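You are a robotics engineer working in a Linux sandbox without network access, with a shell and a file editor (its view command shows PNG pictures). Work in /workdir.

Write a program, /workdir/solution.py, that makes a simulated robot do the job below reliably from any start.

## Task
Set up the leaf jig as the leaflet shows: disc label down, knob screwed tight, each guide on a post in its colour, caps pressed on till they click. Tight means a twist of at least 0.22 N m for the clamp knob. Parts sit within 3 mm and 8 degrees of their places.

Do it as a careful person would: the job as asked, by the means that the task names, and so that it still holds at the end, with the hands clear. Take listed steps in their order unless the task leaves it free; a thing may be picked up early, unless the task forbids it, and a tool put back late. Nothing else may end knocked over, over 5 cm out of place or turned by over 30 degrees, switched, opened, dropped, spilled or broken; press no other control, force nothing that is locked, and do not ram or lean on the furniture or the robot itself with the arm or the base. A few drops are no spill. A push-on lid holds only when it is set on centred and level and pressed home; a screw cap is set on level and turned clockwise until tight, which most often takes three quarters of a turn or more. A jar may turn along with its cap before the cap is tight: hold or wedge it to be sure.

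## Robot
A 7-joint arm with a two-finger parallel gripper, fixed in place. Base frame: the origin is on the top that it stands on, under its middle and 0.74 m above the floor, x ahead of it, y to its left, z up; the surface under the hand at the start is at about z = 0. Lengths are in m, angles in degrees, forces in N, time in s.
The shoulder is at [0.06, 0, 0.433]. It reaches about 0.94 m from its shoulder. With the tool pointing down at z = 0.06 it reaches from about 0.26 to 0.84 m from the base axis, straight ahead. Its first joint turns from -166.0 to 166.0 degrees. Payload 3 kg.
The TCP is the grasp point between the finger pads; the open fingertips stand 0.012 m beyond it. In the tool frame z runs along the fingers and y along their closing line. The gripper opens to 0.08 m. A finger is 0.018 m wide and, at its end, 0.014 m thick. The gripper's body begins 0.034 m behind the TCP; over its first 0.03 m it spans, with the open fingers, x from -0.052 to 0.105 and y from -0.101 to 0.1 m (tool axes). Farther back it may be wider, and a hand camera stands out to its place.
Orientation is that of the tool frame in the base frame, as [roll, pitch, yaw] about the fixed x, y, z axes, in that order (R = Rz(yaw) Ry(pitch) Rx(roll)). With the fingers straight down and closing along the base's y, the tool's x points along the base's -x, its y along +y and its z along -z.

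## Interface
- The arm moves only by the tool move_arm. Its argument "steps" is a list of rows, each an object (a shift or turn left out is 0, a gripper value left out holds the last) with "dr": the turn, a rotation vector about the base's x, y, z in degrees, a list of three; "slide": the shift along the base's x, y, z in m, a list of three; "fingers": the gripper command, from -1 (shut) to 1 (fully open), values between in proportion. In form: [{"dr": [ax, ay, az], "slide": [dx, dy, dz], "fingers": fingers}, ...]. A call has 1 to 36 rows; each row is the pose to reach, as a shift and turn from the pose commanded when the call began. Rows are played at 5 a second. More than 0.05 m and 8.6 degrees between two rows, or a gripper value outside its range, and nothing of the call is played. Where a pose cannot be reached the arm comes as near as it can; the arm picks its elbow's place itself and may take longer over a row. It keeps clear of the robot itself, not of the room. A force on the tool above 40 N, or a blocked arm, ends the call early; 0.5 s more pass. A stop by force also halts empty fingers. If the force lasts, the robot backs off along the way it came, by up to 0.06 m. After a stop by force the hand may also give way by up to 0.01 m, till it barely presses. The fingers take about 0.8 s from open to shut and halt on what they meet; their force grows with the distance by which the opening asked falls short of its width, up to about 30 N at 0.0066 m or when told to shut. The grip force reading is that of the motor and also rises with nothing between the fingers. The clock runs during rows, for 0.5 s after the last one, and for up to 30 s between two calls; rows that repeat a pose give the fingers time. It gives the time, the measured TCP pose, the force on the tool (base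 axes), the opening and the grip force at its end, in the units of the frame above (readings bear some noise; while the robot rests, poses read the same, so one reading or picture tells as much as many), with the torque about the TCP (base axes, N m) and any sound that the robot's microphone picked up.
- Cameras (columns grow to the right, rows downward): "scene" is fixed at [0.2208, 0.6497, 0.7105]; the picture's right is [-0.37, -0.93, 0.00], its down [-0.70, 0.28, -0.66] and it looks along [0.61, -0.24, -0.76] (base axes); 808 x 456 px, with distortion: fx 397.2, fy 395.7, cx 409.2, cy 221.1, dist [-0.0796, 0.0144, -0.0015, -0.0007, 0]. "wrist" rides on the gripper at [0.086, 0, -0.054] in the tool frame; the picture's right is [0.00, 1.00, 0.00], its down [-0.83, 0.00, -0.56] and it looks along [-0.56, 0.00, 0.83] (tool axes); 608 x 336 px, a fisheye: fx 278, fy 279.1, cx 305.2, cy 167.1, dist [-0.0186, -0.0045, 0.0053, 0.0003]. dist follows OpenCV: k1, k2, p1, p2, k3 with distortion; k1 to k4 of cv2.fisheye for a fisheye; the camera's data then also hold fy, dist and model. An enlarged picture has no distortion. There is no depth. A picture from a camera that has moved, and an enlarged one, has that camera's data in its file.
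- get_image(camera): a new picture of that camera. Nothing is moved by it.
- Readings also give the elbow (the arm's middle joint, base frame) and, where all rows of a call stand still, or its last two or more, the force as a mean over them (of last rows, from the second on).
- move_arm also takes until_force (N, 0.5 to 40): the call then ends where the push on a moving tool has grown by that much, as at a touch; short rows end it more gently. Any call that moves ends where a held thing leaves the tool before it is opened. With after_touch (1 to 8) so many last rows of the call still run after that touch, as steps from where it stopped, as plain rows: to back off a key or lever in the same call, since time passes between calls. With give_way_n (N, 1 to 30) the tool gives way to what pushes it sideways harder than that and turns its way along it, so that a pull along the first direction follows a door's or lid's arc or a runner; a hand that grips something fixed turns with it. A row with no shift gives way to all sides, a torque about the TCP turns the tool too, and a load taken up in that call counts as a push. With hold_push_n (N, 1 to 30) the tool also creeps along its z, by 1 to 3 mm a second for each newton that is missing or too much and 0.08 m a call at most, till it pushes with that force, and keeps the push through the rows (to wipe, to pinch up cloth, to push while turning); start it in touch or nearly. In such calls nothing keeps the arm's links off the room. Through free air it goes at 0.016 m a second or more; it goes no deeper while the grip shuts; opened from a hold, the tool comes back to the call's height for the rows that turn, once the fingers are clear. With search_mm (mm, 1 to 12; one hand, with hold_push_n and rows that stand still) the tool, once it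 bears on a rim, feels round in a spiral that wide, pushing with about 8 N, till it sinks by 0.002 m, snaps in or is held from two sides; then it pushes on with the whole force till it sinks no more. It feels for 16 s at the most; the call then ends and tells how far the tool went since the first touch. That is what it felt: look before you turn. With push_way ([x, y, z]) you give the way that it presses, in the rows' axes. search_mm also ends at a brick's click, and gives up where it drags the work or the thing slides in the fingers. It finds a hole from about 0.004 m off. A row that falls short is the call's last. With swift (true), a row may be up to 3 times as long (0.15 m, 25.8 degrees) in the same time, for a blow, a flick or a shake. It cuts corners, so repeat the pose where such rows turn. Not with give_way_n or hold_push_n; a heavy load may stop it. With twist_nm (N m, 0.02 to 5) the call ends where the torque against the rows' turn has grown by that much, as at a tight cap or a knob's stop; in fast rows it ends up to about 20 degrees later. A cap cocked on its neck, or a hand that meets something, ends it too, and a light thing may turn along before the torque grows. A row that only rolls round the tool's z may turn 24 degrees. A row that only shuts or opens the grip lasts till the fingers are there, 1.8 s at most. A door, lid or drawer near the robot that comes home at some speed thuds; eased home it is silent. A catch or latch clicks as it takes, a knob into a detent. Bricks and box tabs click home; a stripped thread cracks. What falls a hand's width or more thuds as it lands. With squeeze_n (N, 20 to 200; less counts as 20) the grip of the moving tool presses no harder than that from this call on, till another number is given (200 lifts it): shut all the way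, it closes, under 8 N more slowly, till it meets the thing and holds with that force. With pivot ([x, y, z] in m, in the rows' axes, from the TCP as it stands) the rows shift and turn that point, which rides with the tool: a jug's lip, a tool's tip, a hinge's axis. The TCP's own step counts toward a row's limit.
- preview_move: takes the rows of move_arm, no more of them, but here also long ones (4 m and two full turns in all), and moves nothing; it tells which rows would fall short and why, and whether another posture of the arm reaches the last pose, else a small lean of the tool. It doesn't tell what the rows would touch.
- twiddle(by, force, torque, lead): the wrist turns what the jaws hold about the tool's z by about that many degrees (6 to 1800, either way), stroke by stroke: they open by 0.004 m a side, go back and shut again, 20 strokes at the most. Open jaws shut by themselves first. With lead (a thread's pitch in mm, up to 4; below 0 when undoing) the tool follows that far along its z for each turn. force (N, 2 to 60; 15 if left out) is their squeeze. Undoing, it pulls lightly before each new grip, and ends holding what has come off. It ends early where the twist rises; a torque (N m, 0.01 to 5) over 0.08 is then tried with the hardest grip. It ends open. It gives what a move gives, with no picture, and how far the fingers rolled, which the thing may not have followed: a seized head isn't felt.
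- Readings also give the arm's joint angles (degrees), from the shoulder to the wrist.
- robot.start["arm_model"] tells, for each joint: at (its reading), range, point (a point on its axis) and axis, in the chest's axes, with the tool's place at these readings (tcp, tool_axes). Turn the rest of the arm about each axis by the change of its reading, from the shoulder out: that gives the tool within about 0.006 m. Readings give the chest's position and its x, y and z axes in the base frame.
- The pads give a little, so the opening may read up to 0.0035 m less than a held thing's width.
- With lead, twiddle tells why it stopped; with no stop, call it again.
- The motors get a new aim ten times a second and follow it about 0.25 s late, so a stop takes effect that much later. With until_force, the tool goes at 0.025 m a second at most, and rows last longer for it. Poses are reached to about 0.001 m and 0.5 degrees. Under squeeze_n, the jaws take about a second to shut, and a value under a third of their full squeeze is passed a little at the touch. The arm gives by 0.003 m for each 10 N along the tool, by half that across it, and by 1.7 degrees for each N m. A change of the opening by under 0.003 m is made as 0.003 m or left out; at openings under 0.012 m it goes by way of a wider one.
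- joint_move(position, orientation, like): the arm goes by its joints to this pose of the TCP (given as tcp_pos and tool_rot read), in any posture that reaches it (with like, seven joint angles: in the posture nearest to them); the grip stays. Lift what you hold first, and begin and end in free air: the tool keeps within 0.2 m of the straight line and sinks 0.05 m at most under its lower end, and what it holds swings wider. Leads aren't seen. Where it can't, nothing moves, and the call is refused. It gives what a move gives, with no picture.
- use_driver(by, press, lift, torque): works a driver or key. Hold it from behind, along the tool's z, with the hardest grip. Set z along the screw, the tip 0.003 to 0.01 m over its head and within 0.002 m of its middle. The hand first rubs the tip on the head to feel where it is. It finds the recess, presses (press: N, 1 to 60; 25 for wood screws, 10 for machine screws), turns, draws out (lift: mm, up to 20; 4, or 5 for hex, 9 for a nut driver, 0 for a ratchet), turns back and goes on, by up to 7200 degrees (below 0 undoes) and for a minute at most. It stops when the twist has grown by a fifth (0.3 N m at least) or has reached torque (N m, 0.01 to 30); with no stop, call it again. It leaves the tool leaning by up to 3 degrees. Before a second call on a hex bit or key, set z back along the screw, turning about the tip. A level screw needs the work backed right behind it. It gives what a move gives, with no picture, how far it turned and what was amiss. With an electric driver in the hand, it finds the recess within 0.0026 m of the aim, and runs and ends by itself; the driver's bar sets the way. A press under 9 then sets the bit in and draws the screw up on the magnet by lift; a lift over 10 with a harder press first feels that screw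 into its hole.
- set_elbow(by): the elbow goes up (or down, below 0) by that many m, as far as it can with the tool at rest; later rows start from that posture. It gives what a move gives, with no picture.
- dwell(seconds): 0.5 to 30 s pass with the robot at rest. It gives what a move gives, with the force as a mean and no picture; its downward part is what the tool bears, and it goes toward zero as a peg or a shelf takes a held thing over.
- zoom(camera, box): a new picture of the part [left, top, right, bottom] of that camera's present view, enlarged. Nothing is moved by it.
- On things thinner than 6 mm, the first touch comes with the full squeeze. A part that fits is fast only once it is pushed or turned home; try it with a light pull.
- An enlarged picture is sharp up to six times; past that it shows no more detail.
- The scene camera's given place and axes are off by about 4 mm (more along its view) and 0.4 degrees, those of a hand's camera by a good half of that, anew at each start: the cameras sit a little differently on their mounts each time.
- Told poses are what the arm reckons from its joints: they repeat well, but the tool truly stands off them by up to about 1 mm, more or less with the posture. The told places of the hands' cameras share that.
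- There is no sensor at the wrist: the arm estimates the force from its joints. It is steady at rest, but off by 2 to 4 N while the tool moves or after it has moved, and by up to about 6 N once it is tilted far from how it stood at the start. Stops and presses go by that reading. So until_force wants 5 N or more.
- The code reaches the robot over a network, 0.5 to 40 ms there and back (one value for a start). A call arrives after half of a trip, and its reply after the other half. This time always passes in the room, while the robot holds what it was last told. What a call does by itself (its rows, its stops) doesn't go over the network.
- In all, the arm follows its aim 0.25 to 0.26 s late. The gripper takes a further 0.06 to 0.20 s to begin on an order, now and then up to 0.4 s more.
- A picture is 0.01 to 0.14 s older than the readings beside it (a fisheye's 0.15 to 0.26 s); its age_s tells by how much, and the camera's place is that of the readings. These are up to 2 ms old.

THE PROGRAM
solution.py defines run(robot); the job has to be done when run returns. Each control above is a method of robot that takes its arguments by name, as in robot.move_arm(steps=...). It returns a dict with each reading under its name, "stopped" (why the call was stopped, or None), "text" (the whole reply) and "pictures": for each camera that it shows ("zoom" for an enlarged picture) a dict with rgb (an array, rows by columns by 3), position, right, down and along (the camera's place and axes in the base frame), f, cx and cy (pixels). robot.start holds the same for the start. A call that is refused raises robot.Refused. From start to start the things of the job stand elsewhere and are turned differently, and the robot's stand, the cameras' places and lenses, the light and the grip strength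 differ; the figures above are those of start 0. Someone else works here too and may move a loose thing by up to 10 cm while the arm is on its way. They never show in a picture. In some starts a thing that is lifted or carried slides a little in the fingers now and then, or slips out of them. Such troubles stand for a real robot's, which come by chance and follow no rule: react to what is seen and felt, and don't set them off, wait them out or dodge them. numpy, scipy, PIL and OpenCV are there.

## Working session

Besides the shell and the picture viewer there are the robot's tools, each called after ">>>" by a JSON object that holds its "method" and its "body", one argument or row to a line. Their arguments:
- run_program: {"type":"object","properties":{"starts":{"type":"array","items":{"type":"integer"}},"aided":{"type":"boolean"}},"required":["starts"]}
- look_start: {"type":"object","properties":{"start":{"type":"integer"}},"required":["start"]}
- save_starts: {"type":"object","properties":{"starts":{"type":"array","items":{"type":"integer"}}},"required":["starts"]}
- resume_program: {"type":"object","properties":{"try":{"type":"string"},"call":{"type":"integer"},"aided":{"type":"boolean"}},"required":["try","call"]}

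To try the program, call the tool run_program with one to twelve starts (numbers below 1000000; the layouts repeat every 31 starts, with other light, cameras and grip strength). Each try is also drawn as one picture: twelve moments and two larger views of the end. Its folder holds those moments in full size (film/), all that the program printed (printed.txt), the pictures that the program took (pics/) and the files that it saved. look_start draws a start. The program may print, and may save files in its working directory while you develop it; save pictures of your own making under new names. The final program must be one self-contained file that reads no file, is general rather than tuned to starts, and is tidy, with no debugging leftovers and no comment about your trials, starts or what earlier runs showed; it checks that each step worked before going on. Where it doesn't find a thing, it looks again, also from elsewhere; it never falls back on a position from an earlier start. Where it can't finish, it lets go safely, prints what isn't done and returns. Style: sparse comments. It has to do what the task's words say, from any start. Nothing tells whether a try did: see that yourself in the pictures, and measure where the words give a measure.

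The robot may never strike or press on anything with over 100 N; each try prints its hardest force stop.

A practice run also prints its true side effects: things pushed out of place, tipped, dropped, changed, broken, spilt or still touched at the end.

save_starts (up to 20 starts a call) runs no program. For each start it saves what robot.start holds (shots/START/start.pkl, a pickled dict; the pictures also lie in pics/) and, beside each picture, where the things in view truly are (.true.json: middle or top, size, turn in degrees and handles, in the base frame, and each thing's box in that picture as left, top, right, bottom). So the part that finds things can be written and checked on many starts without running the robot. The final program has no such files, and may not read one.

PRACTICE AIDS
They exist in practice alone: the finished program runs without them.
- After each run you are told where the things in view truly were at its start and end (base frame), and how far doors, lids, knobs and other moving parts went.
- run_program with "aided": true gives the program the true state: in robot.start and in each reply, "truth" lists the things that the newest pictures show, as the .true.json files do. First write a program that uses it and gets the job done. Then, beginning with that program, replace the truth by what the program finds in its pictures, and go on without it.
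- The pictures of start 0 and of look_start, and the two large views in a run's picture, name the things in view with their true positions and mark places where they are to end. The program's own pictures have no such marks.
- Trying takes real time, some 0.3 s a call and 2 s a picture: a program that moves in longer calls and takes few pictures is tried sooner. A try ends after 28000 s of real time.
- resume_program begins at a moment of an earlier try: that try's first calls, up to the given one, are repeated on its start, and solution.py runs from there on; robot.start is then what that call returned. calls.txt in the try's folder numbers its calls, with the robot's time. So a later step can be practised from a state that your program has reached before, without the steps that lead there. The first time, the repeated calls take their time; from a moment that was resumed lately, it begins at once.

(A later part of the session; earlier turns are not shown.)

View /tmp/m0.png

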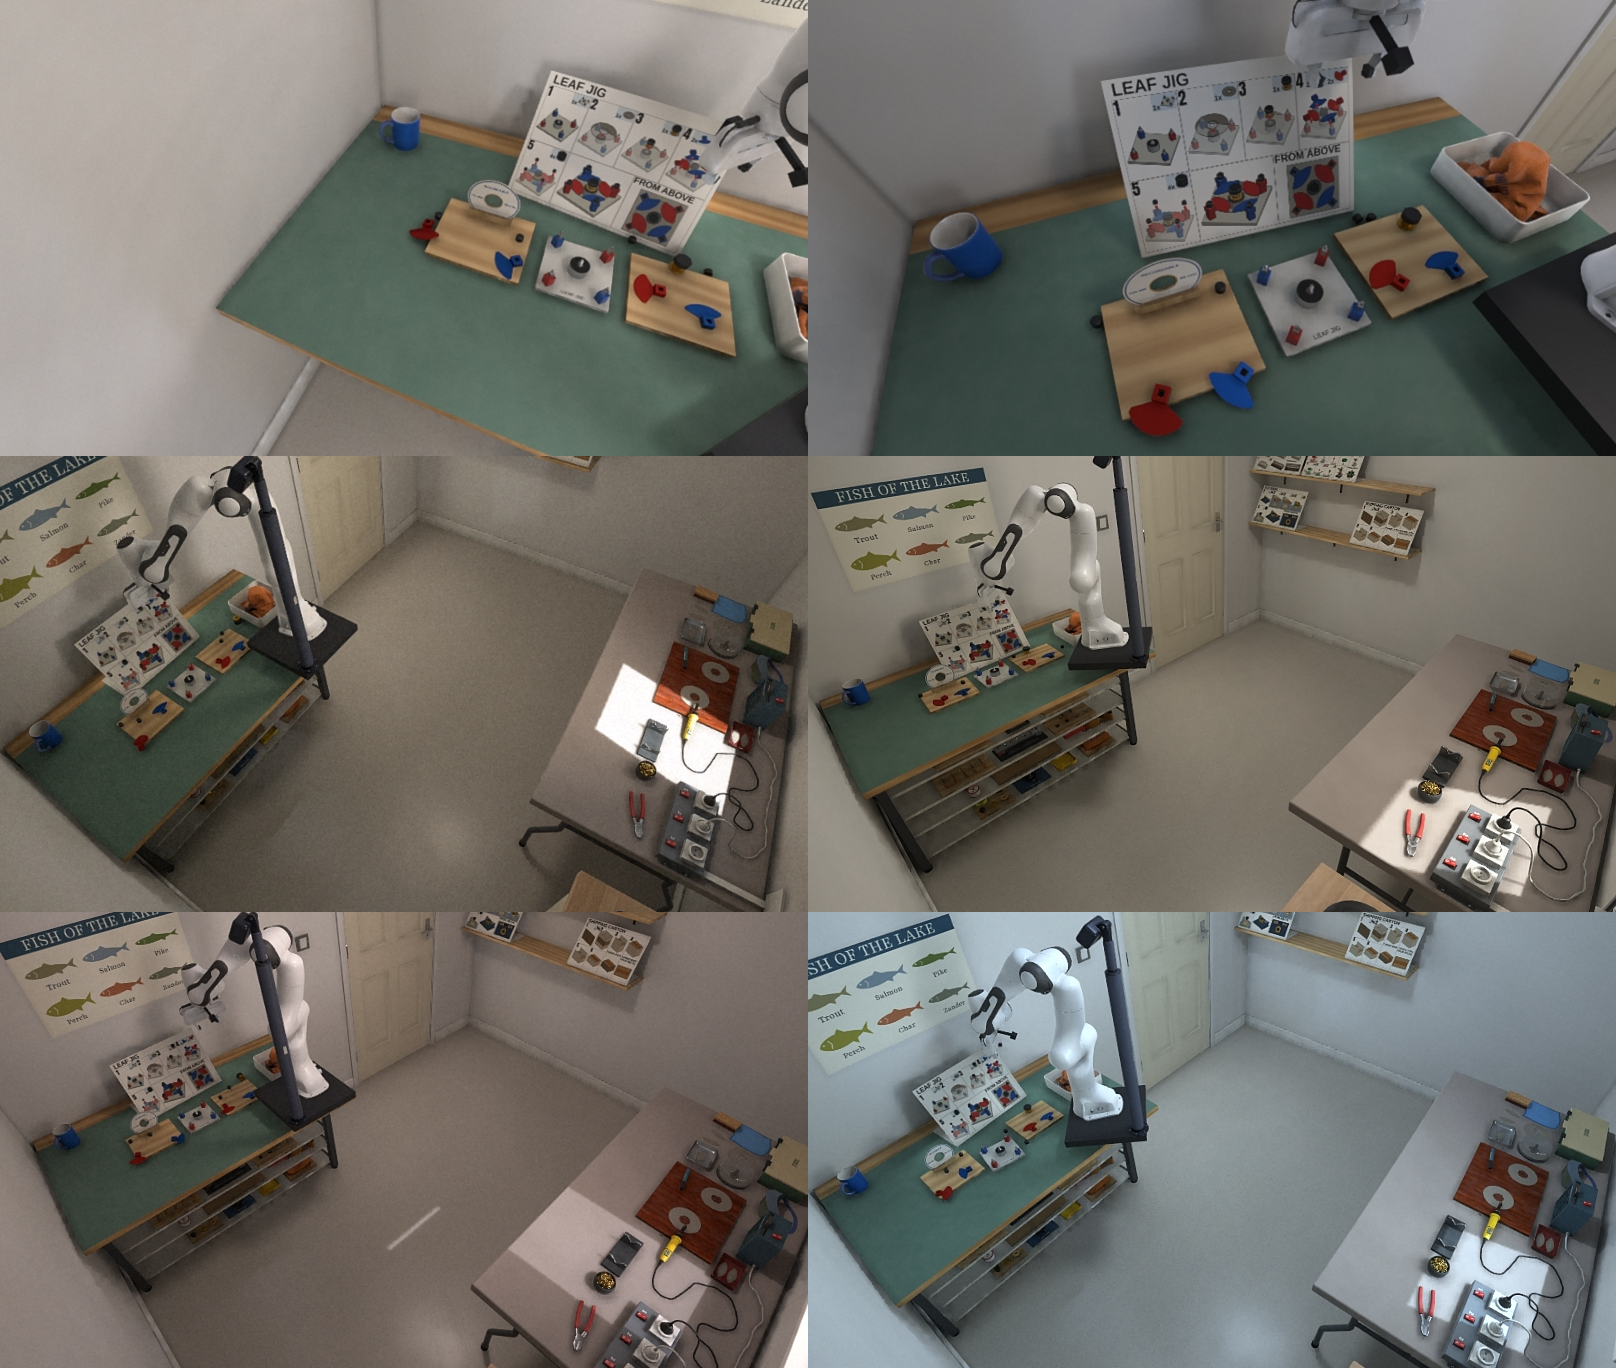

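```bash
cd /workdir; python3 -c "
from PIL import Image, ImageDraw
import pickle, numpy as np
W,H=404,228
m=Image.new('RGB',(W*4,H*8))
m2=Image.new('RGB',(W*4,H*8))
for i in range(31):
    im=Image.open(f'shots/{i}/pics/000_scene.png').resize((W,H)); ImageDraw.Draw(im).text((3,3),str(i),fill='yellow')
    m.paste(im,((i%4)*W,(i//4)*H))
    im=Image.open(f'shots/{i}/pics/000_wrist.png').resize((W,H)); ImageDraw.Draw(im).text((3,3),str(i),fill='yellow')
    m2.paste(im,((i%4)*W,(i//4)*H))
    s=pickle.load(open(f'shots/{i}/start.pkl','rb'))
    p=s['pictures']['scene'];w=s['pictures']['wrist']
    print(i,s['tcp_pos'],s['tool_rot'],s['joint angles'],p['position'],p['f'],w['f'],w['rgb'].shape,w['model'],np.round(w['position']-s['tcp_pos'],4),s['chest position'])
m.save('/tmp/m0.png');m2.save('/tmp/m1.png')
"
```

```text
0 [0.4801, -0.0718, 0.2646] [180.0, 0.0, -180.0] [40.1, -5.1, -50.8, 151.1, -7.3, 32.2, -4.4] [0.2208 0.6497 0.7105] 397.2 278.0 (336, 608, 3) fisheye [-0.085   0.0002  0.0554] [-0.0, -0.0002, 0.4328]
1 [0.4773, 0.2924, 0.2675] [-179.8, 0.0, -179.8] [34.8, 8.2, 0.2, 135.2, -0.3, 36.7, 35.0] [0.0508 0.6497 0.5504] 368.4 278.0 (336, 608, 3) fisheye [-0.0849  0.0005  0.0558] [0.0001, 0.0, 0.4329]
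2 [0.4293, 0.359, 0.3251] [180.0, 0.0, 180.0] [43.2, 2.6, 1.0, 132.3, -0.1, 45.1, 44.2] [-1.1654  0.9628  1.5633] 459.7 278.0 (336, 608, 3) fisheye [-0.0854  0.0009  0.0556] [-0.0, -0.0001, 0.4329]
3 [0.4999, 0.0145, 0.3036] [-180.0, 0.1, 179.9] [0.9, -6.6, 1.0, 147.5, 0.2, 39.1, 1.9] [-0.4585  1.9146  1.1072] 447.8 278.0 (336, 608, 3) fisheye [-0.0849  0.0004  0.0557] [0.0001, -0.0001, 0.433]
4 [0.43, 0.2294, 0.3511] [180.0, 0.0, -180.0] [29.8, -12.9, 2.0, 145.8, 0.6, 47.0, 31.3] [-1.5385  0.8234  1.444 ] 447.8 278.0 (336, 608, 3) fisheye [-0.0863  0.0006  0.0556] [-0.0001, 0.0, 0.4331]
5 [0.4492, -0.201, 0.3139] [-180.0, 0.0, -180.0] [-26.9, -8.2, -0.4, 147.4, -0.1, 40.8, -27.2] [-0.3299  1.6004  1.4648] 453.3 278.0 (336, 608, 3) fisheye [-0.0864 -0.0002  0.0557] [0.0, 0.0001, 0.4331]
6 [0.419, 0.3194, 0.2982] [179.9, 0.0, 179.8] [41.5, 0.3, 0.1, 140.1, 0.1, 39.5, 41.7] [0.2204 0.6498 0.7103] 389.1 278.0 (336, 608, 3) fisheye [-0.0845  0.0002  0.0553] [-0.0001, 0.0001, 0.433]
7 [0.4026, 0.2705, 0.2485] [180.0, 0.0, -179.9] [37.2, 0.7, 1.1, 149.5, 0.0, 29.7, 38.3] [-1.4427  0.9117  1.4191] 452.1 278.0 (336, 608, 3) fisheye [-0.0865  0.0006  0.0556] [0.0001, 0.0, 0.4328]
8 [0.4583, -0.1594, 0.3282] [180.0, 0.0, -180.0] [20.5, -15.4, -43.1, 147.9, -15.0, 44.4, -10.7] [-0.0342  1.3936  1.5777] 449.9 278.0 (336, 608, 3) fisheye [-0.085   0.0009  0.0557] [0.0001, -0.0, 0.4331]
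9 [0.4827, -0.0995, 0.3363] [-180.0, 0.0, -180.0] [18.4, -13.4, -32.0, 146.7, -9.9, 45.1, -5.8] [-0.1138  1.4799  1.5386] 458.1 278.0 (336, 608, 3) fisheye [-0.086   0.0011  0.0554] [-0.0, -0.0001, 0.4329]
10 [0.0343, 0.3839, 0.3475] [-179.9, 0.0, -179.9] [65.6, -24.4, 29.1, 154.3, 15.5, 48.5, 81.9] [-1.0848  1.0282  1.5048] 448.8 278.0 (336, 608, 3) fisheye [-0.0848 -0.0001  0.0558] [-0.0, 0.0001, 0.433]
11 [0.2548, 0.3796, 0.2484] [-180.0, 0.0, 180.0] [60.9, -0.7, 2.0, 151.4, 0.1, 29.3, 62.8] [-1.2703  0.8783  1.5536] 449.7 278.0 (336, 608, 3) fisheye [-0.0861  0.0003  0.0556] [0.0, 0.0, 0.4329]
12 [0.468, 0.1285, 0.2586] [-180.0, 0.0, 180.0] [16.3, -2.1, 1.2, 151.0, 0.1, 31.1, 17.4] [0.0507 0.6497 0.7104] 362.0 278.0 (336, 608, 3) fisheye [-0.0853 -0.0009  0.0558] [0.0, 0.0001, 0.433]
13 [0.0683, 0.5533, 0.3021] [-180.0, 0.0, -180.0] [97.3, 10.7, -8.3, 125.4, 2.2, 44.0, 87.6] [0.3994 0.6496 0.5504] 344.2 278.0 (336, 608, 3) fisheye [-0.085  -0.0001  0.0557] [-0.0, 0.0001, 0.433]
14 [0.4558, -0.1664, 0.3532] [180.0, 0.0, 180.0] [8.8, -16.5, -31.7, 146.5, -11.5, 48.2, -14.1] [0.2208 0.6492 0.5509] 421.1 278.0 (336, 608, 3) fisheye [-0.0851 -0.0002  0.0556] [-0.0, -0.0001, 0.4328]
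15 [0.3918, 0.274, 0.273] [180.0, 0.0, 180.0] [37.4, -3.9, 2.2, 150.2, 0.3, 33.6, 39.4] [0.0506 0.4996 0.5504] 294.5 278.0 (336, 608, 3) fisheye [-0.0867  0.0004  0.0555] [-0.0, -0.0001, 0.4331]
16 [0.3553, 0.3306, 0.244] [-180.0, 0.0, -179.9] [47.9, 2.3, 0.3, 148.4, -0.1, 29.3, 48.2] [0.0508 0.5004 0.5505] 289.6 278.0 (336, 608, 3) fisheye [-0.0866 -0.0007  0.0558] [-0.0, -0.0001, 0.433]
17 [0.4415, 0.1579, 0.3087] [179.9, -0.1, 179.9] [20.4, -11.7, 2.1, 152.1, 0.8, 39.7, 21.9] [0.2207 0.6499 0.7103] 336.6 278.0 (336, 608, 3) fisheye [-0.0863 -0.0002  0.0558] [-0.0001, -0.0001, 0.433]
18 [0.359, 0.3265, 0.3031] [179.9, 0.1, -179.9] [43.7, -6.2, 3.9, 147.1, 0.6, 38.9, 47.0] [0.0508 0.5    0.5494] 405.4 278.0 (336, 608, 3) fisheye [-0.0862  0.0008  0.0555] [-0.0002, -0.0001, 0.4332]
19 [0.4663, 0.2535, 0.3317] [-179.9, 0.0, -179.9] [29.6, -3.6, 2.4, 138.9, 0.1, 44.8, 31.8] [0.0511 0.4997 0.5508] 432.9 278.0 (336, 608, 3) fisheye [-0.0845  0.0001  0.0555] [0.0001, 0.0001, 0.4331]
20 [0.2102, 0.375, 0.2643] [-180.0, 0.0, 180.0] [65.4, -6.6, 2.9, 155.2, 0.7, 31.4, 67.7] [-0.2222 -1.8927  1.0027] 501.9 278.0 (336, 608, 3) fisheye [-0.086   0.0006  0.0555] [0.0002, 0.0, 0.4333]
21 [0.0666, 0.5458, 0.3231] [-180.0, 0.0, -180.0] [91.5, 7.5, -2.3, 126.2, 0.4, 46.3, 89.0] [0.3997 0.6497 0.7102] 391.7 278.0 (336, 608, 3) fisheye [-0.0866  0.0002  0.0558] [0.0, 0.0001, 0.433]
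22 [0.4703, -0.118, 0.2858] [-180.0, -0.1, -179.8] [42.4, -12.0, -60.3, 150.0, -17.4, 37.4, -3.6] [-0.053   1.4979  1.5306] 443.3 278.0 (336, 608, 3) fisheye [-0.0863 -0.0008  0.0555] [0.0, -0.0001, 0.4329]
23 [0.3489, 0.3308, 0.3026] [180.0, 0.0, 180.0] [45.4, -6.6, 3.5, 147.6, 0.6, 38.9, 48.4] [0.0508 0.6492 0.5509] 340.1 278.0 (336, 608, 3) fisheye [-0.0857  0.0002  0.0546] [-0.0001, -0.0, 0.4331]
24 [0.4035, 0.2692, 0.268] [-180.0, 0.0, -180.0] [36.5, -2.3, 1.6, 149.2, 0.1, 33.1, 38.0] [-1.3853  0.7864  1.5677] 452.3 278.0 (336, 608, 3) fisheye [-0.0849 -0.0006  0.0557] [-0.0001, 0.0001, 0.4329]
25 [0.2957, 0.3848, 0.2951] [-180.0, 0.0, -180.0] [55.6, -3.7, 3.0, 145.7, 0.3, 38.0, 58.3] [0.4703 0.9797 1.534 ] 492.8 278.0 (336, 608, 3) fisheye [-0.0851  0.0008  0.0553] [0.0002, -0.0, 0.4331]
26 [0.3813, 0.2402, 0.2578] [-179.9, -0.1, -179.9] [34.5, -5.9, 2.3, 155.8, 0.5, 30.2, 36.4] [0.2201 0.6495 0.5503] 297.6 278.0 (336, 608, 3) fisheye [-0.0866  0.0001  0.0557] [0.0, 0.0001, 0.4332]
27 [0.3675, 0.3385, 0.3019] [180.0, 0.0, -179.9] [46.1, -3.7, 1.7, 144.3, 0.2, 39.4, 47.5] [0.0505 0.5003 0.7103] 390.8 278.0 (336, 608, 3) fisheye [-0.0864  0.0002  0.0557] [-0.0001, 0.0001, 0.4332]
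28 [0.5, 0.0703, 0.3146] [-179.9, 0.0, 179.9] [6.5, -7.0, 2.6, 145.9, 0.4, 41.1, 9.0] [ 0.0502 -0.4989  0.5509] 392.5 278.0 (336, 608, 3) fisheye [-0.0857  0.0012  0.0555] [-0.0001, -0.0001, 0.4331]
29 [0.3282, 0.4091, 0.347] [-179.9, 0.0, -179.9] [55.7, -3.5, 1.1, 136.2, 0.1, 47.4, 56.6] [0.0508 0.65   0.5505] 328.5 278.0 (336, 608, 3) fisheye [-0.0867 -0.0001  0.0552] [-0.0001, -0.0, 0.4329]
30 [0.3015, 0.3798, 0.3291] [-180.0, -0.1, 179.9] [56.1, -8.0, 1.5, 144.4, 0.4, 43.7, 57.3] [0.4    0.6491 0.5506] 363.2 278.0 (336, 608, 3) fisheye [-0.0852  0.0007  0.0559] [-0.0, -0.0001, 0.4331]
```

View /tmp/m0.png

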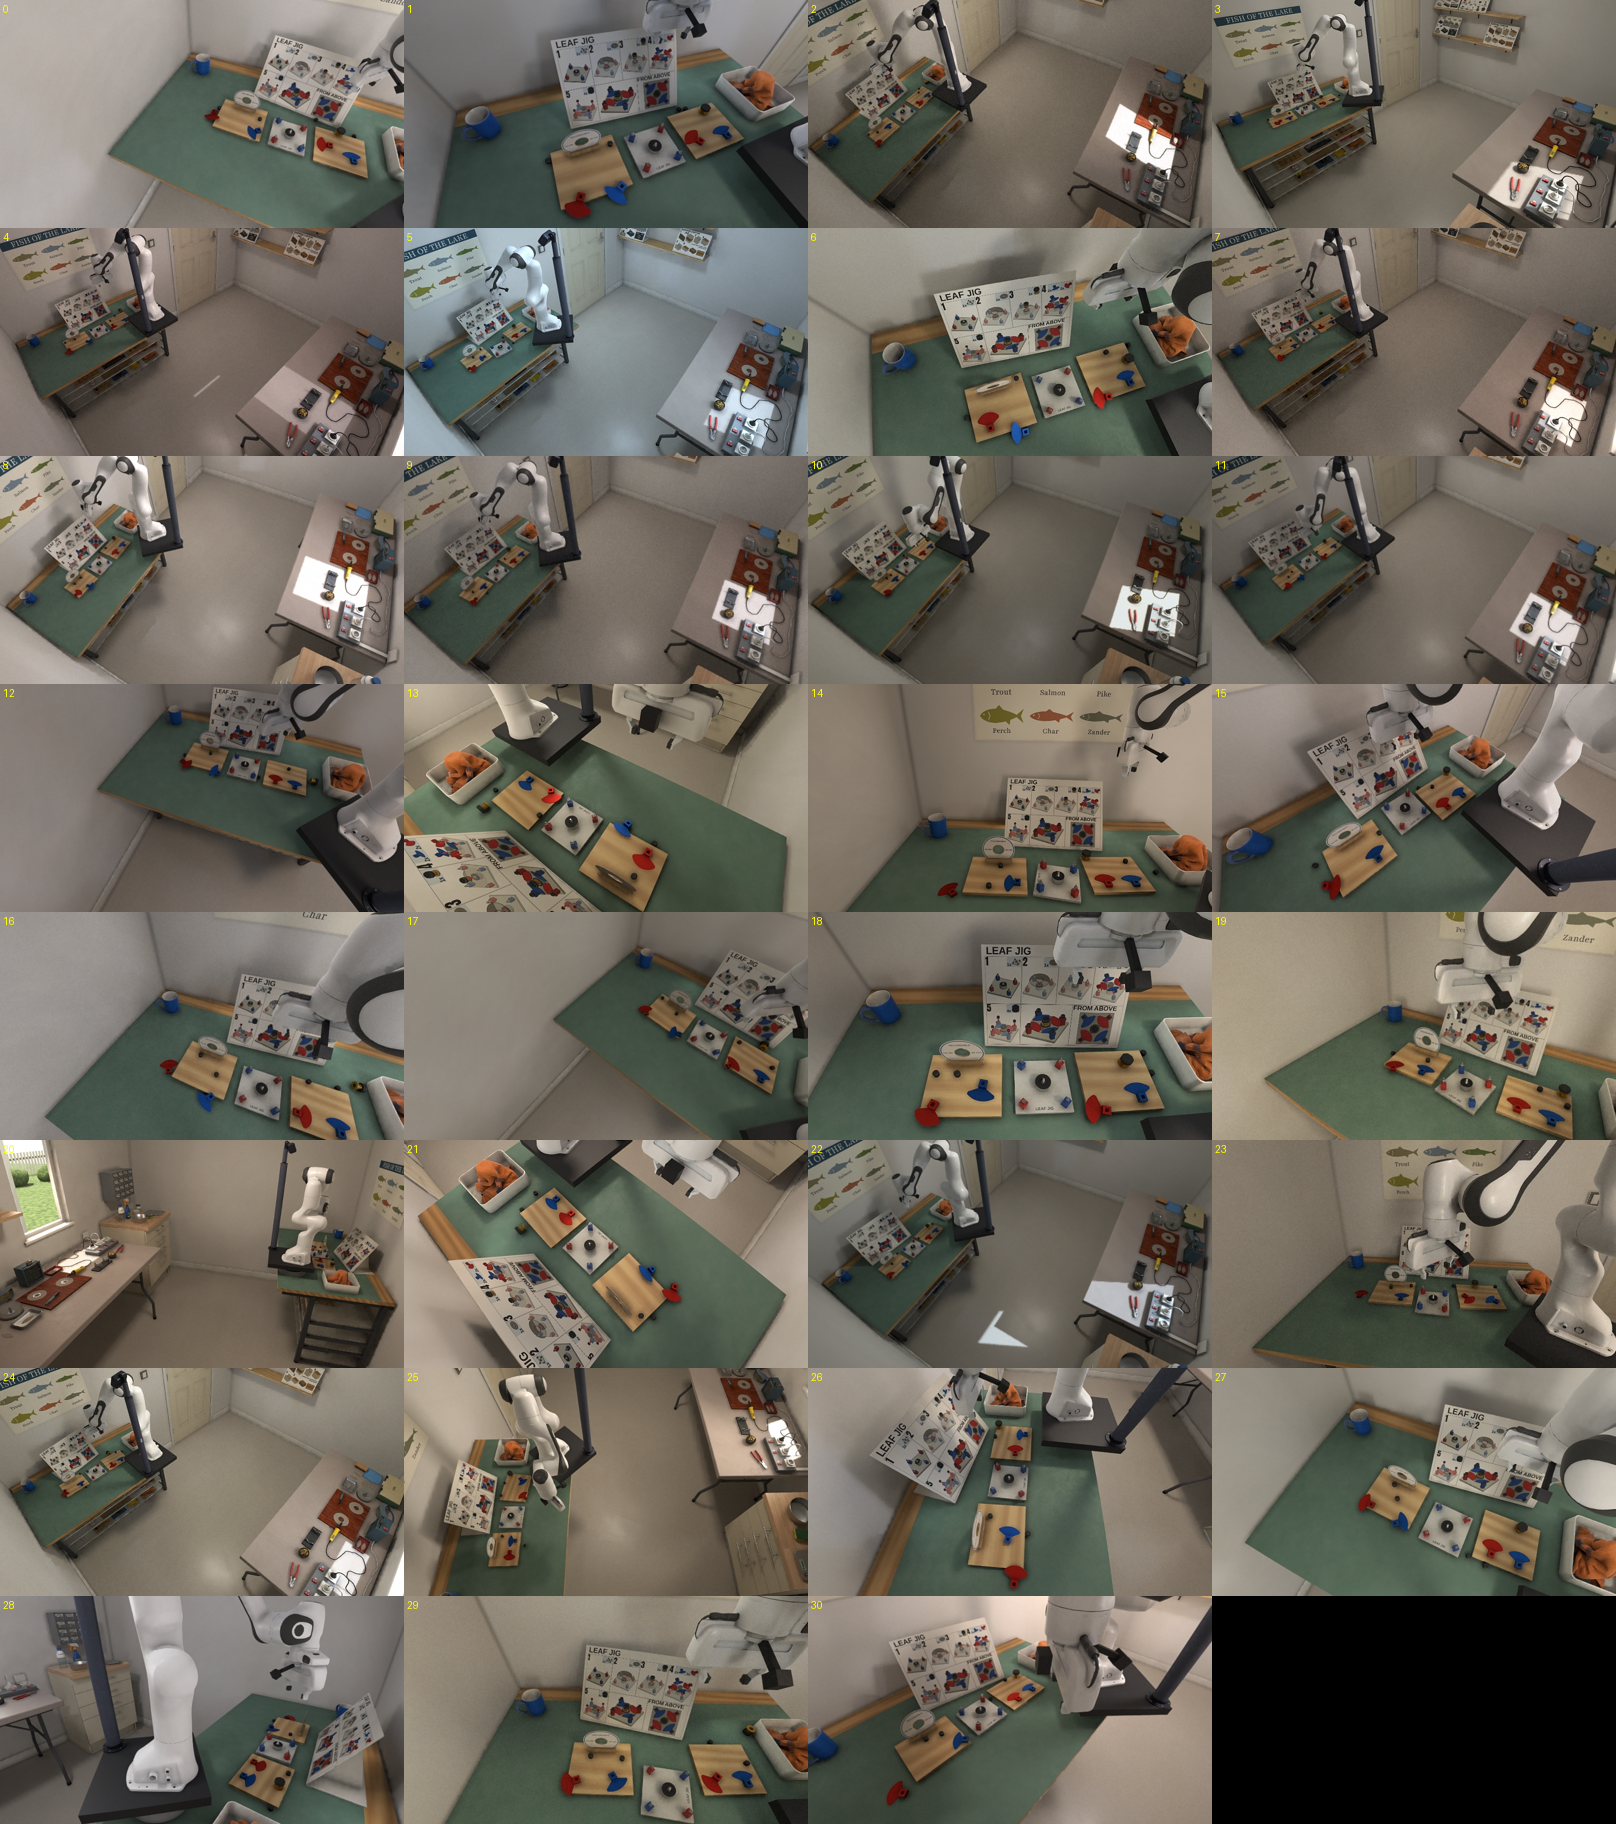

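```bash
cd /workdir; cat > solution.py <<'E'
import numpy as np
def run(robot):
    print([m for m in dir(robot) if not m.startswith('_')])
    for t in robot.start['truth']: print(t) 
    for box in ([290,50,560,205],[290,130,560,285],[440,230,580,360],[280,245,470,445],[520,190,690,325]):
        r=robot.zoom(camera='scene',box=box)
        p=r['pictures']['zoom']
        print(r['text'],{k:(v.shape if k=='rgb' else v) for k,v in p.items()})
    r=robot.zoom(camera='wrist',box=[200,0,500,170])
    p=r['pictures']['zoom']
    print(r['text'],{k:(v.shape if k=='rgb' else v) for k,v in p.items()})
E
```

```text
(no output)
```

>>> {"method": "run_program", "body": {
  "starts": [1],
  "aided": true
}}

```text
start 1: the program ran to its end; ended at 0 s after 6 calls; force stops 0; side effects: none; picture: runs/003_start1/film.png
truly, at the start (base frame, m): leaf jig base middle [0.265, 0.42, 0.029], turned -90.0 degrees; recordable disc middle [0.336, 0.635, 0.071], turned 90.0 degrees; red arc guide middle [0.182, 0.692, 0.019], turned -33.0 degrees; blue arc guide middle [0.179, 0.578, 0.017], turned -56.0 degrees; red arc guide middle [0.249, 0.271, 0.019], turned -153.0 degrees; blue arc guide middle [0.232, 0.157, 0.019], turned -180.0 degrees; black post cap middle [0.342, 0.751, 0.007], turned 162.0 degrees; black post cap middle [0.328, 0.548, 0.019], turned 150.0 degrees; black post cap middle [0.383, 0.245, 0.009], turned -88.0 degrees; black post cap middle [0.376, 0.217, 0.007], turned 146.0 degrees; clamp knob middle [0.335, 0.167, 0.029], turned -99.0 degrees; leaf jig leaflet middle [0.518, 0.439, 0.133], turned -94.0 degrees; jig knob board middle [0.275, 0.205, 0.006], turned -90.0 degrees
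truly, at the end (base frame, m): leaf jig base middle [0.265, 0.42, 0.029], turned -90.0 degrees; recordable disc middle [0.336, 0.635, 0.071], turned 90.0 degrees; red arc guide middle [0.182, 0.692, 0.019], turned -33.0 degrees; blue arc guide middle [0.179, 0.578, 0.017], turned -56.0 degrees; red arc guide middle [0.249, 0.271, 0.019], turned -153.0 degrees; blue arc guide middle [0.232, 0.157, 0.019], turned -180.0 degrees; black post cap middle [0.342, 0.751, 0.007], turned 162.0 degrees; black post cap middle [0.328, 0.548, 0.019], turned 150.0 degrees; black post cap middle [0.383, 0.245, 0.009], turned -88.0 degrees; black post cap middle [0.376, 0.217, 0.007], turned 146.0 degrees; clamp knob middle [0.335, 0.167, 0.029], turned -99.0 degrees; leaf jig leaflet middle [0.518, 0.439, 0.133], turned -94.0 degrees; jig knob board middle [0.275, 0.205, 0.006], turned -90.0 degrees
e': [0.383, 0.245, 0.009], 'size': [0.018, 0.018, 0.014], 'yaw': -88.0, 'tilt': 88, 'foot_top_z': [-0.004, 0.021]}
{'name': 'black post cap', 'centre': [0.376, 0.217, 0.007], 'size': [0.018, 0.018, 0.014], 'yaw': 146.0, 'tilt': 0, 'foot_top_z': [0.0, 0.015]}
{'name': 'clamp knob', 'centre': [0.335, 0.167, 0.029], 'size': [0.035, 0.035, 0.033], 'yaw': -99.0, 'tilt': 0, 'foot_top_z': [0.012, 0.045]}
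{'name': 'leaf jig leaflet', 'centre': [0.518, 0.439, 0.133], 'size': [0.42, 0.193, 0.265], 'yaw': -94.0, 'tilt': 0, 'foot_top_z': [0.0, 0.265]}
{'name': 'jig knob board', 'centre': [0.275, 0.205, 0.006], 'size': [0.21, 0.18, 0.012], 'yaw': -90.0, 'tilt': 0, 'foot_top_z': [0.0, 0.012]}
2.84 times; it has an f, cx and cy of its own {'position': array([0.0508, 0.6497, 0.5504]), 'right': array([-0.3417, -0.9398,  0.    ]), 'down': array([-0.7241,  0.2633, -0.6374]), 'along': array([ 0.599 , -0.2178, -0.7705]), 'f': 1045.0, 'cx': 356.4, 'cy': 501.1, 'age_s': 0.037, 'rgb': (455, 808, 3)}
2.88 times; it has an f, cx and cy of its own {'position': array([0.0508, 0.6497, 0.5504]), 'right': array([-0.3417, -0.9398,  0.    ]), 'down': array([-0.7241,  0.2633, -0.6374]), 'along': array([ 0.599 , -0.2178, -0.7705]), 'f': 1059.3, 'cx': 356.4, 'cy': 267.3, 'age_s': 0.047, 'rgb': (455, 808, 3)}
3.37 times; it has an f, cx and cy of its own {'position': array([0.0508, 0.6497, 0.5504]), 'right': array([-0.3417, -0.9398,  0.    ]), 'down': array([-0.7241,  0.2633, -0.6374]), 'along': array([ 0.599 , -0.2178, -0.7705]), 'f': 1241.7, 'cx': 55.0, 'cy': -30.2, 'age_s': 0.034, 'rgb': (455, 808, 3)}
2.16 times; it has an f, cx and cy of its own {'position': array([0.0508, 0.6497, 0.5504]), 'right': array([-0.3417, -0.9398,  0.    ]), 'down': array([-0.7241,  0.2633, -0.6374]), 'along': array([ 0.599 , -0.2178, -0.7705]), 'f': 796.9, 'cx': 481.2, 'cy': -52.0, 'age_s': 0.044, 'rgb': (455, 808, 3)}
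3.18 times; it has an f, cx and cy of its own {'position': array([0.0508, 0.6497, 0.5504]), 'right': array([-0.3417, -0.9398,  0.    ]), 'down': array([-0.7241,  0.2633, -0.6374]), 'along': array([ 0.599 , -0.2178, -0.7705]), 'f': 1173.0, 'cx': -246.3, 'cy': 103.0, 'age_s': 0.041, 'rgb': (455, 808, 3)}
1.46 times; it has an f, cx and cy of its own {'position': array([0.3925, 0.2927, 0.3234]), 'right': array([-0.0032,  1.    , -0.0049]), 'down': array([0.8276, 0.0054, 0.5613]), 'along': array([ 0.5613, -0.0023, -0.8276]), 'f': 405.8, 'cx': 188.3, 'cy': 480.5, 'age_s': 0.19, 'rgb': (608, 608, 3)}
```

```bash
cd /workdir; ls -R runs/003_start1; head -c 1500 runs/003_start1/printed.txt; cat runs/003_start1/calls.txt
python3 -c "
from PIL import Image
import glob
fs=sorted(glob.glob('runs/003_start1/pics/*zoom*.png'));print(fs)
m=Image.new('RGB',(1616,455*3))
for j,f in enumerate(fs): m.paste(Image.open(f),((j%2)*808,(j//2)*455))
m.save('/tmp/m0.png')"
```

```text
runs/003_start1:
calls.txt
film
film.png
pics
printed.txt
solution.py

runs/003_start1/film:
00_0s.png
01_0s.png
02_0s.png
03_0s.png
04_0s.png
05_0s.png
06_0s.png
07_0s.png
08_0s.png
09_0s.png
10_0s.png
11_0s.png

runs/003_start1/pics:
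000_scene.json
000_scene.png
000_wrist.json
000_wrist.png
001_zoom.json
001_zoom.png
002_zoom.json
002_zoom.png
003_zoom.json
003_zoom.png
004_zoom.json
004_zoom.png
005_zoom.json
005_zoom.png
006_zoom.json
006_zoom.png
['Refused', 'start']
{'name': 'leaf jig base', 'centre': [0.265, 0.42, 0.029], 'size': [0.15, 0.15, 0.059], 'yaw': -90.0, 'tilt': 0, 'foot_top_z': [0.0, 0.059]}
{'name': 'recordable disc', 'centre': [0.336, 0.635, 0.071], 'size': [0.118, 0.118, 0.001], 'yaw': 90.0, 'tilt': 90, 'foot_top_z': [0.012, 0.13]}
{'name': 'red arc guide', 'centre': [0.182, 0.692, 0.019], 'size': [0.062, 0.075, 0.013], 'yaw': -33.0, 'tilt': 0, 'foot_top_z': [0.012, 0.025]}
{'name': 'blue arc guide', 'centre': [0.179, 0.578, 0.017], 'size': [0.056, 0.075, 0.013], 'yaw': -56.0, 'tilt': 16, 'foot_top_z': [-0.002, 0.036]}
{'name': 'red arc guide', 'centre': [0.249, 0.271, 0.019], 'size': [0.062, 0.075, 0.013], 'yaw': -153.0, 'tilt': 0, 'foot_top_z': [0.012, 0.025]}
{'name': 'blue arc guide', 'centre': [0.232, 0.157, 0.019], 'size': [0.056, 0.075, 0.013], 'yaw': -180.0, 'tilt': 0, 'foot_top_z': [0.012, 0.025]}
{'name': 'black post cap', 'centre': [0.342, 0.751, 0.007], 'size': [0.018, 0.018, 0.014], 'yaw': 162.0, 'tilt': 0, 'foot_top_z': [0.0, 0.015]}
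{'name': 'black post cap', 'centre': [0.328, 0.548, 0.019], 'size': [0.018, 0.018, 0.014], 'yaw': 150.0, 'tilt': 0, 'foot_top_z': [0.012, 0.027]}
{'name': 'black post cap', 'centre': [0.383, 0.245, 0.009], 'size': [0.018, 0.018, 0.014], 'yaw': -88.0, 'tilt': 88, 'foot_top_z': [-0.004, 0.021]}
{'name': 'black post cap', 'centre': [0.376, 0.217, 0.007], 'size': [0.018, 0.018, 0.014], 'yaw': 146.0, 'tilt': 0, 'foot_top_z': [0.0, 0.015]}
{'name': 'clamp knob', 'c1 0.0 s zoom
2 0.0 s zoom
3 0.1 s zoom
4 0.1 s zoom
5 0.1 s zoom
6 0.1 s zoom
['runs/003_start1/pics/001_zoom.png', 'runs/003_start1/pics/002_zoom.png', 'runs/003_start1/pics/003_zoom.png', 'runs/003_start1/pics/004_zoom.png', 'runs/003_start1/pics/005_zoom.png', 'runs/003_start1/pics/006_zoom.png']
```

View /tmp/m0.png

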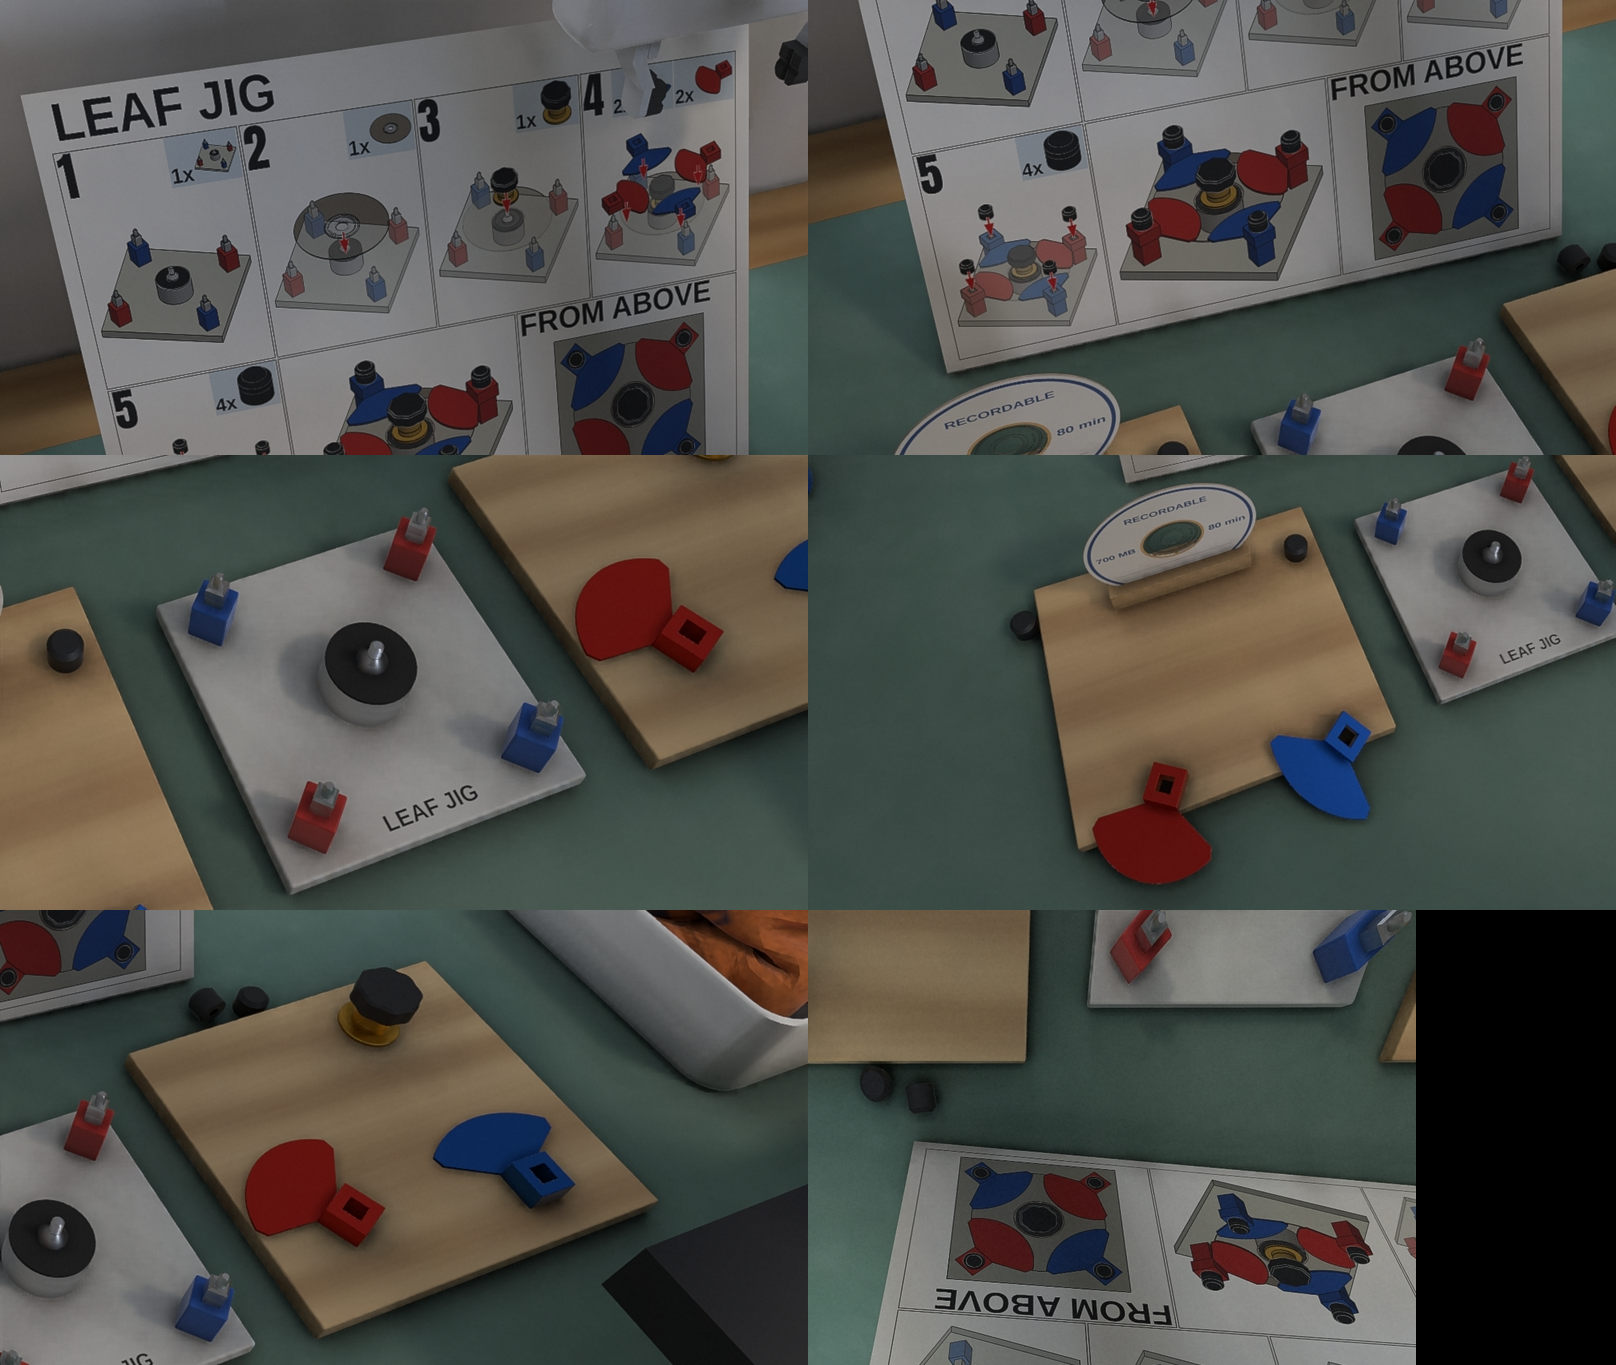

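View /workdir/runs/003_start1/film.png

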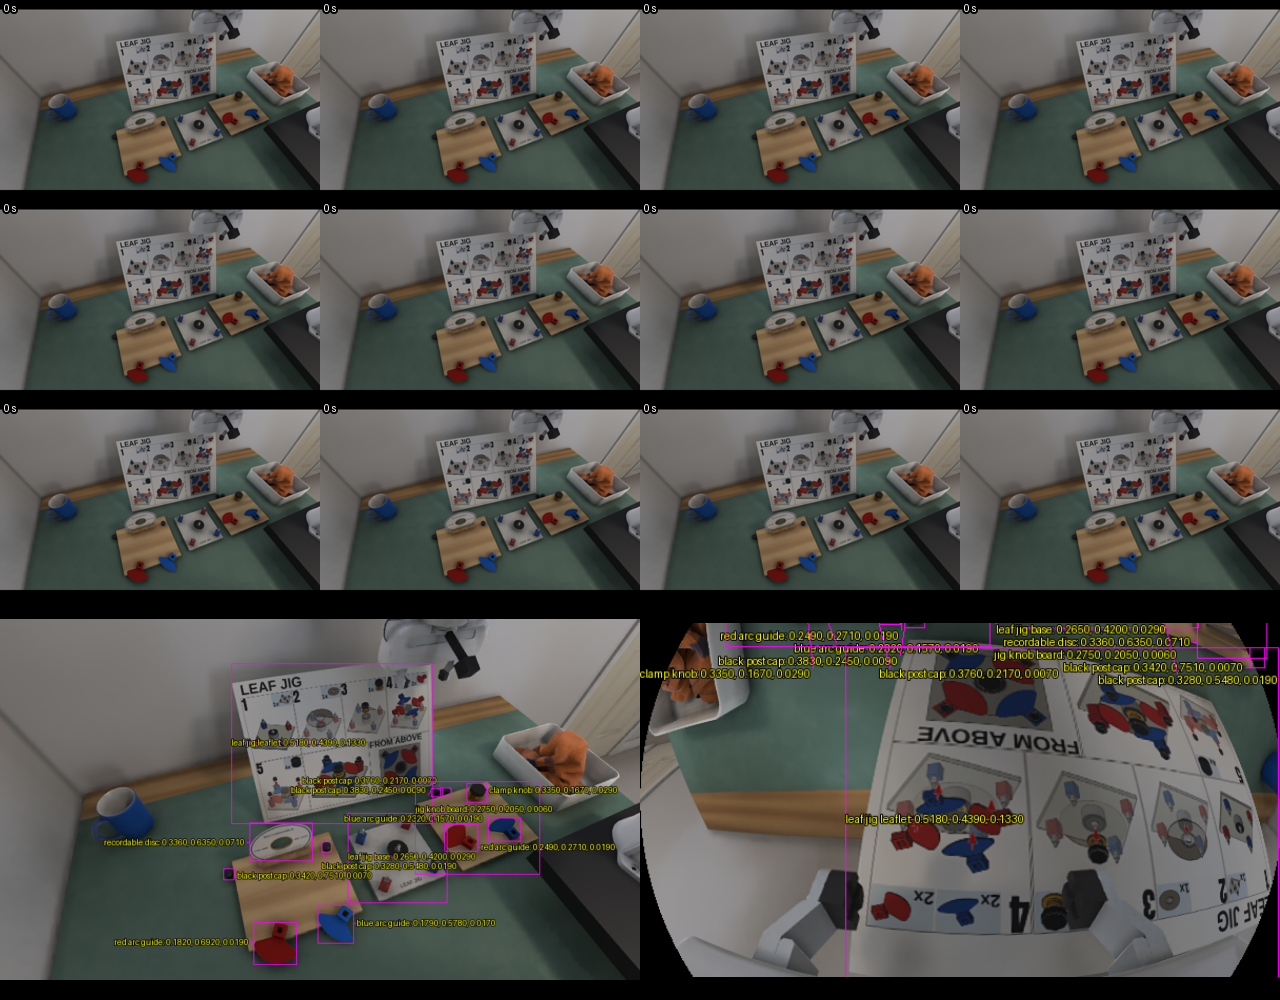

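```bash
mkdir -p /workdir/dev; cd /workdir/dev; cat > lib0.py <<'E'
import numpy as np, cv2, time, pickle
from scipy.spatial.transform import Rotation as Rot, Slerp
def A(*a): return np.array(a,float)
def unit(v): return np.asarray(v,float)/np.linalg.norm(v)
def rot(axis,deg): return Rot.from_rotvec(unit(axis)*np.radians(deg)).as_matrix()
def down(yaw,tilt=0):
    # tool x (camera side) points along yaw; tilt>0 raises the camera side
    x=A(np.cos(np.radians(yaw)),np.sin(np.radians(yaw)),0); z=A(0,0,-1); y=np.cross(z,x)
    return np.column_stack([x,y,z])@rot([0,1,0],tilt)
class Arm:
    def __init__(s,robot):
        s.r=robot; s.take(robot.start)
    def take(s,r):
        s.last=r
        if 'tcp_pos' in r:
            s.p=np.array(r['tcp_pos']); s.R=Rot.from_euler('xyz',r['tool_rot'],degrees=True).as_matrix()
        return r
    def rows(s,p,R,step=.04,ang=8,fingers=None):
        d=p-s.p; rv=Rot.from_matrix(R@s.R.T).as_rotvec(degrees=True)
        n=int(max(1,np.ceil(np.linalg.norm(d)/step),np.ceil(np.linalg.norm(rv)/ang)))
        out=[dict(slide=(d*i/n).tolist(),dr=(rv*i/n).tolist()) for i in range(1,n+1)]
        if fingers is not None:
            for o in out:o['fingers']=fingers
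        return out
    def go(s,p=None,R=None,step=.04,ang=8,fingers=None,hold=1,**kw):
        p=s.p if p is None else np.array(p,float); R=s.R if R is None else R
        while True:
            rows=s.rows(p,R,step,ang,fingers)
            last=len(rows)+hold<=36
            rows=rows+[rows[-1]]*hold if last else rows[:30]
            t=time.time()
            r=s.take(s.r.move_arm(steps=rows,**kw))
            s.show('go')
            if last or r['stopped']: return r
    def show(s,tag):
        r=s.last
        print(tag,r['t'],r['tcp_pos'],r['tool_rot'],'F',r['ft_force'],'T',r['wrist_torque'],'w',r['width'],r['gripper_force'],'q',r['joint angles'],r['stopped'] or '')
    def grip(s,w,n=5,**kw):
        r=s.take(s.r.move_arm(steps=[dict(fingers=float(np.clip(w/.04-1,-1,1)))]*n,**kw)); s.show('grip'); return r
def project(c,P):
    P=np.atleast_2d(P)-c['position']
    x,y,z=P@c['right'],P@c['down'],P@c['along']
    a,b=x/z,y/z
    m=c.get('model')
    if m=='fisheye':
        r=np.hypot(x,y); th=np.arctan2(r,z); k=c['dist']
        td=th*(1+k[0]*th**2+k[1]*th**4+k[2]*th**6+k[3]*th**8); a,b=x/np.maximum(r,1e-12)*td,y/np.maximum(r,1e-12)*td
    elif m=='radial':
        k1,k2,p1,p2,k3=c['dist']; r2=a*a+b*b; g=1+k1*r2+k2*r2**2+k3*r2**3
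        a,b=a*g+2*p1*a*b+p2*(r2+2*a*a),b*g+p1*(r2+2*b*b)+2*p2*a*b
    return np.column_stack([c['cx']+c['f']*a,c['cy']+c.get('fy',c['f'])*b])
def zoom_at(arm,cam,P,half,c=None):
    c=c or arm.last['pictures'].get(cam) or arm.r.get_image(camera=cam)['pictures'][cam]
    u,v=project(c,P)[0]; h=half*c['f']/np.linalg.norm(np.array(P)-c['position'])
    r=arm.r.zoom(camera=cam,box=[int(u-h),int(v-h),int(u+h),int(v+h)])
    return r['pictures']['zoom']
def truth(r,name): return [t for t in r['truth'] if name in t['name']]
E
cat > mk.sh <<'E'
#!/bin/bash
cat /workdir/dev/lib0.py "$@" > /workdir/solution.py
E
chmod +x mk.sh
cat > mont.py <<'E'
import sys,glob
from PIL import Image, ImageDraw
def mont(fs,cols=3,w=540,out='/tmp/m0.png'):
    ims=[Image.open(f).convert('RGB') for f in fs]
    ims=[i.resize((w,int(i.height*w/i.width)),Image.LANCZOS) for i in ims]
    h=max(i.height for i in ims)
    m=Image.new('RGB',(w*cols,h*((len(ims)+cols-1)//cols)))
    for j,(i,f) in enumerate(zip(ims,fs)):
        ImageDraw.Draw(i).text((3,3),f.split('/')[-1],fill='yellow'); m.paste(i,((j%cols)*w,(j//cols)*h))
    m.save(out)
if __name__=='__main__':
    mont(sys.argv[3:],int(sys.argv[1]),int(sys.argv[2]))
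E
cat > e1.py <<'E'
def run(robot):
    a=Arm(robot)
    sc=robot.start['pictures']['scene']
    B=A(.265,.42,0)
    t=time.time()
    r=a.go(A(.3,.42,.2),down(180)); print(time.time()-t, r.keys(), r['pictures'].keys(), r['text'])
    # hand silhouettes
    for yaw in (180,160,250):
        a.go(A(.3,.55,.36),down(yaw))
        zoom_at(a,'scene',a.p+A(0,0,.05),.13,sc)
    a.go(A(.3,.42,.2),down(180))
    a.go(B+A(0,0,.12),down(180))
    zoom_at(a,'wrist',B+A(0,0,.04),.035)
    zoom_at(a,'wrist',B+A(.058,.058,.035),.03)
    zoom_at(a,'wrist',B+A(-.058,.058,.035),.03)
    zoom_at(a,'wrist',B+A(0,0,.02),.12)
    print(robot.preview_move(steps=[dict(slide=[.1,0,0]),dict(slide=[.9,0,0])]))
E
./mk.sh e1.py
```

```text
(no output)
```

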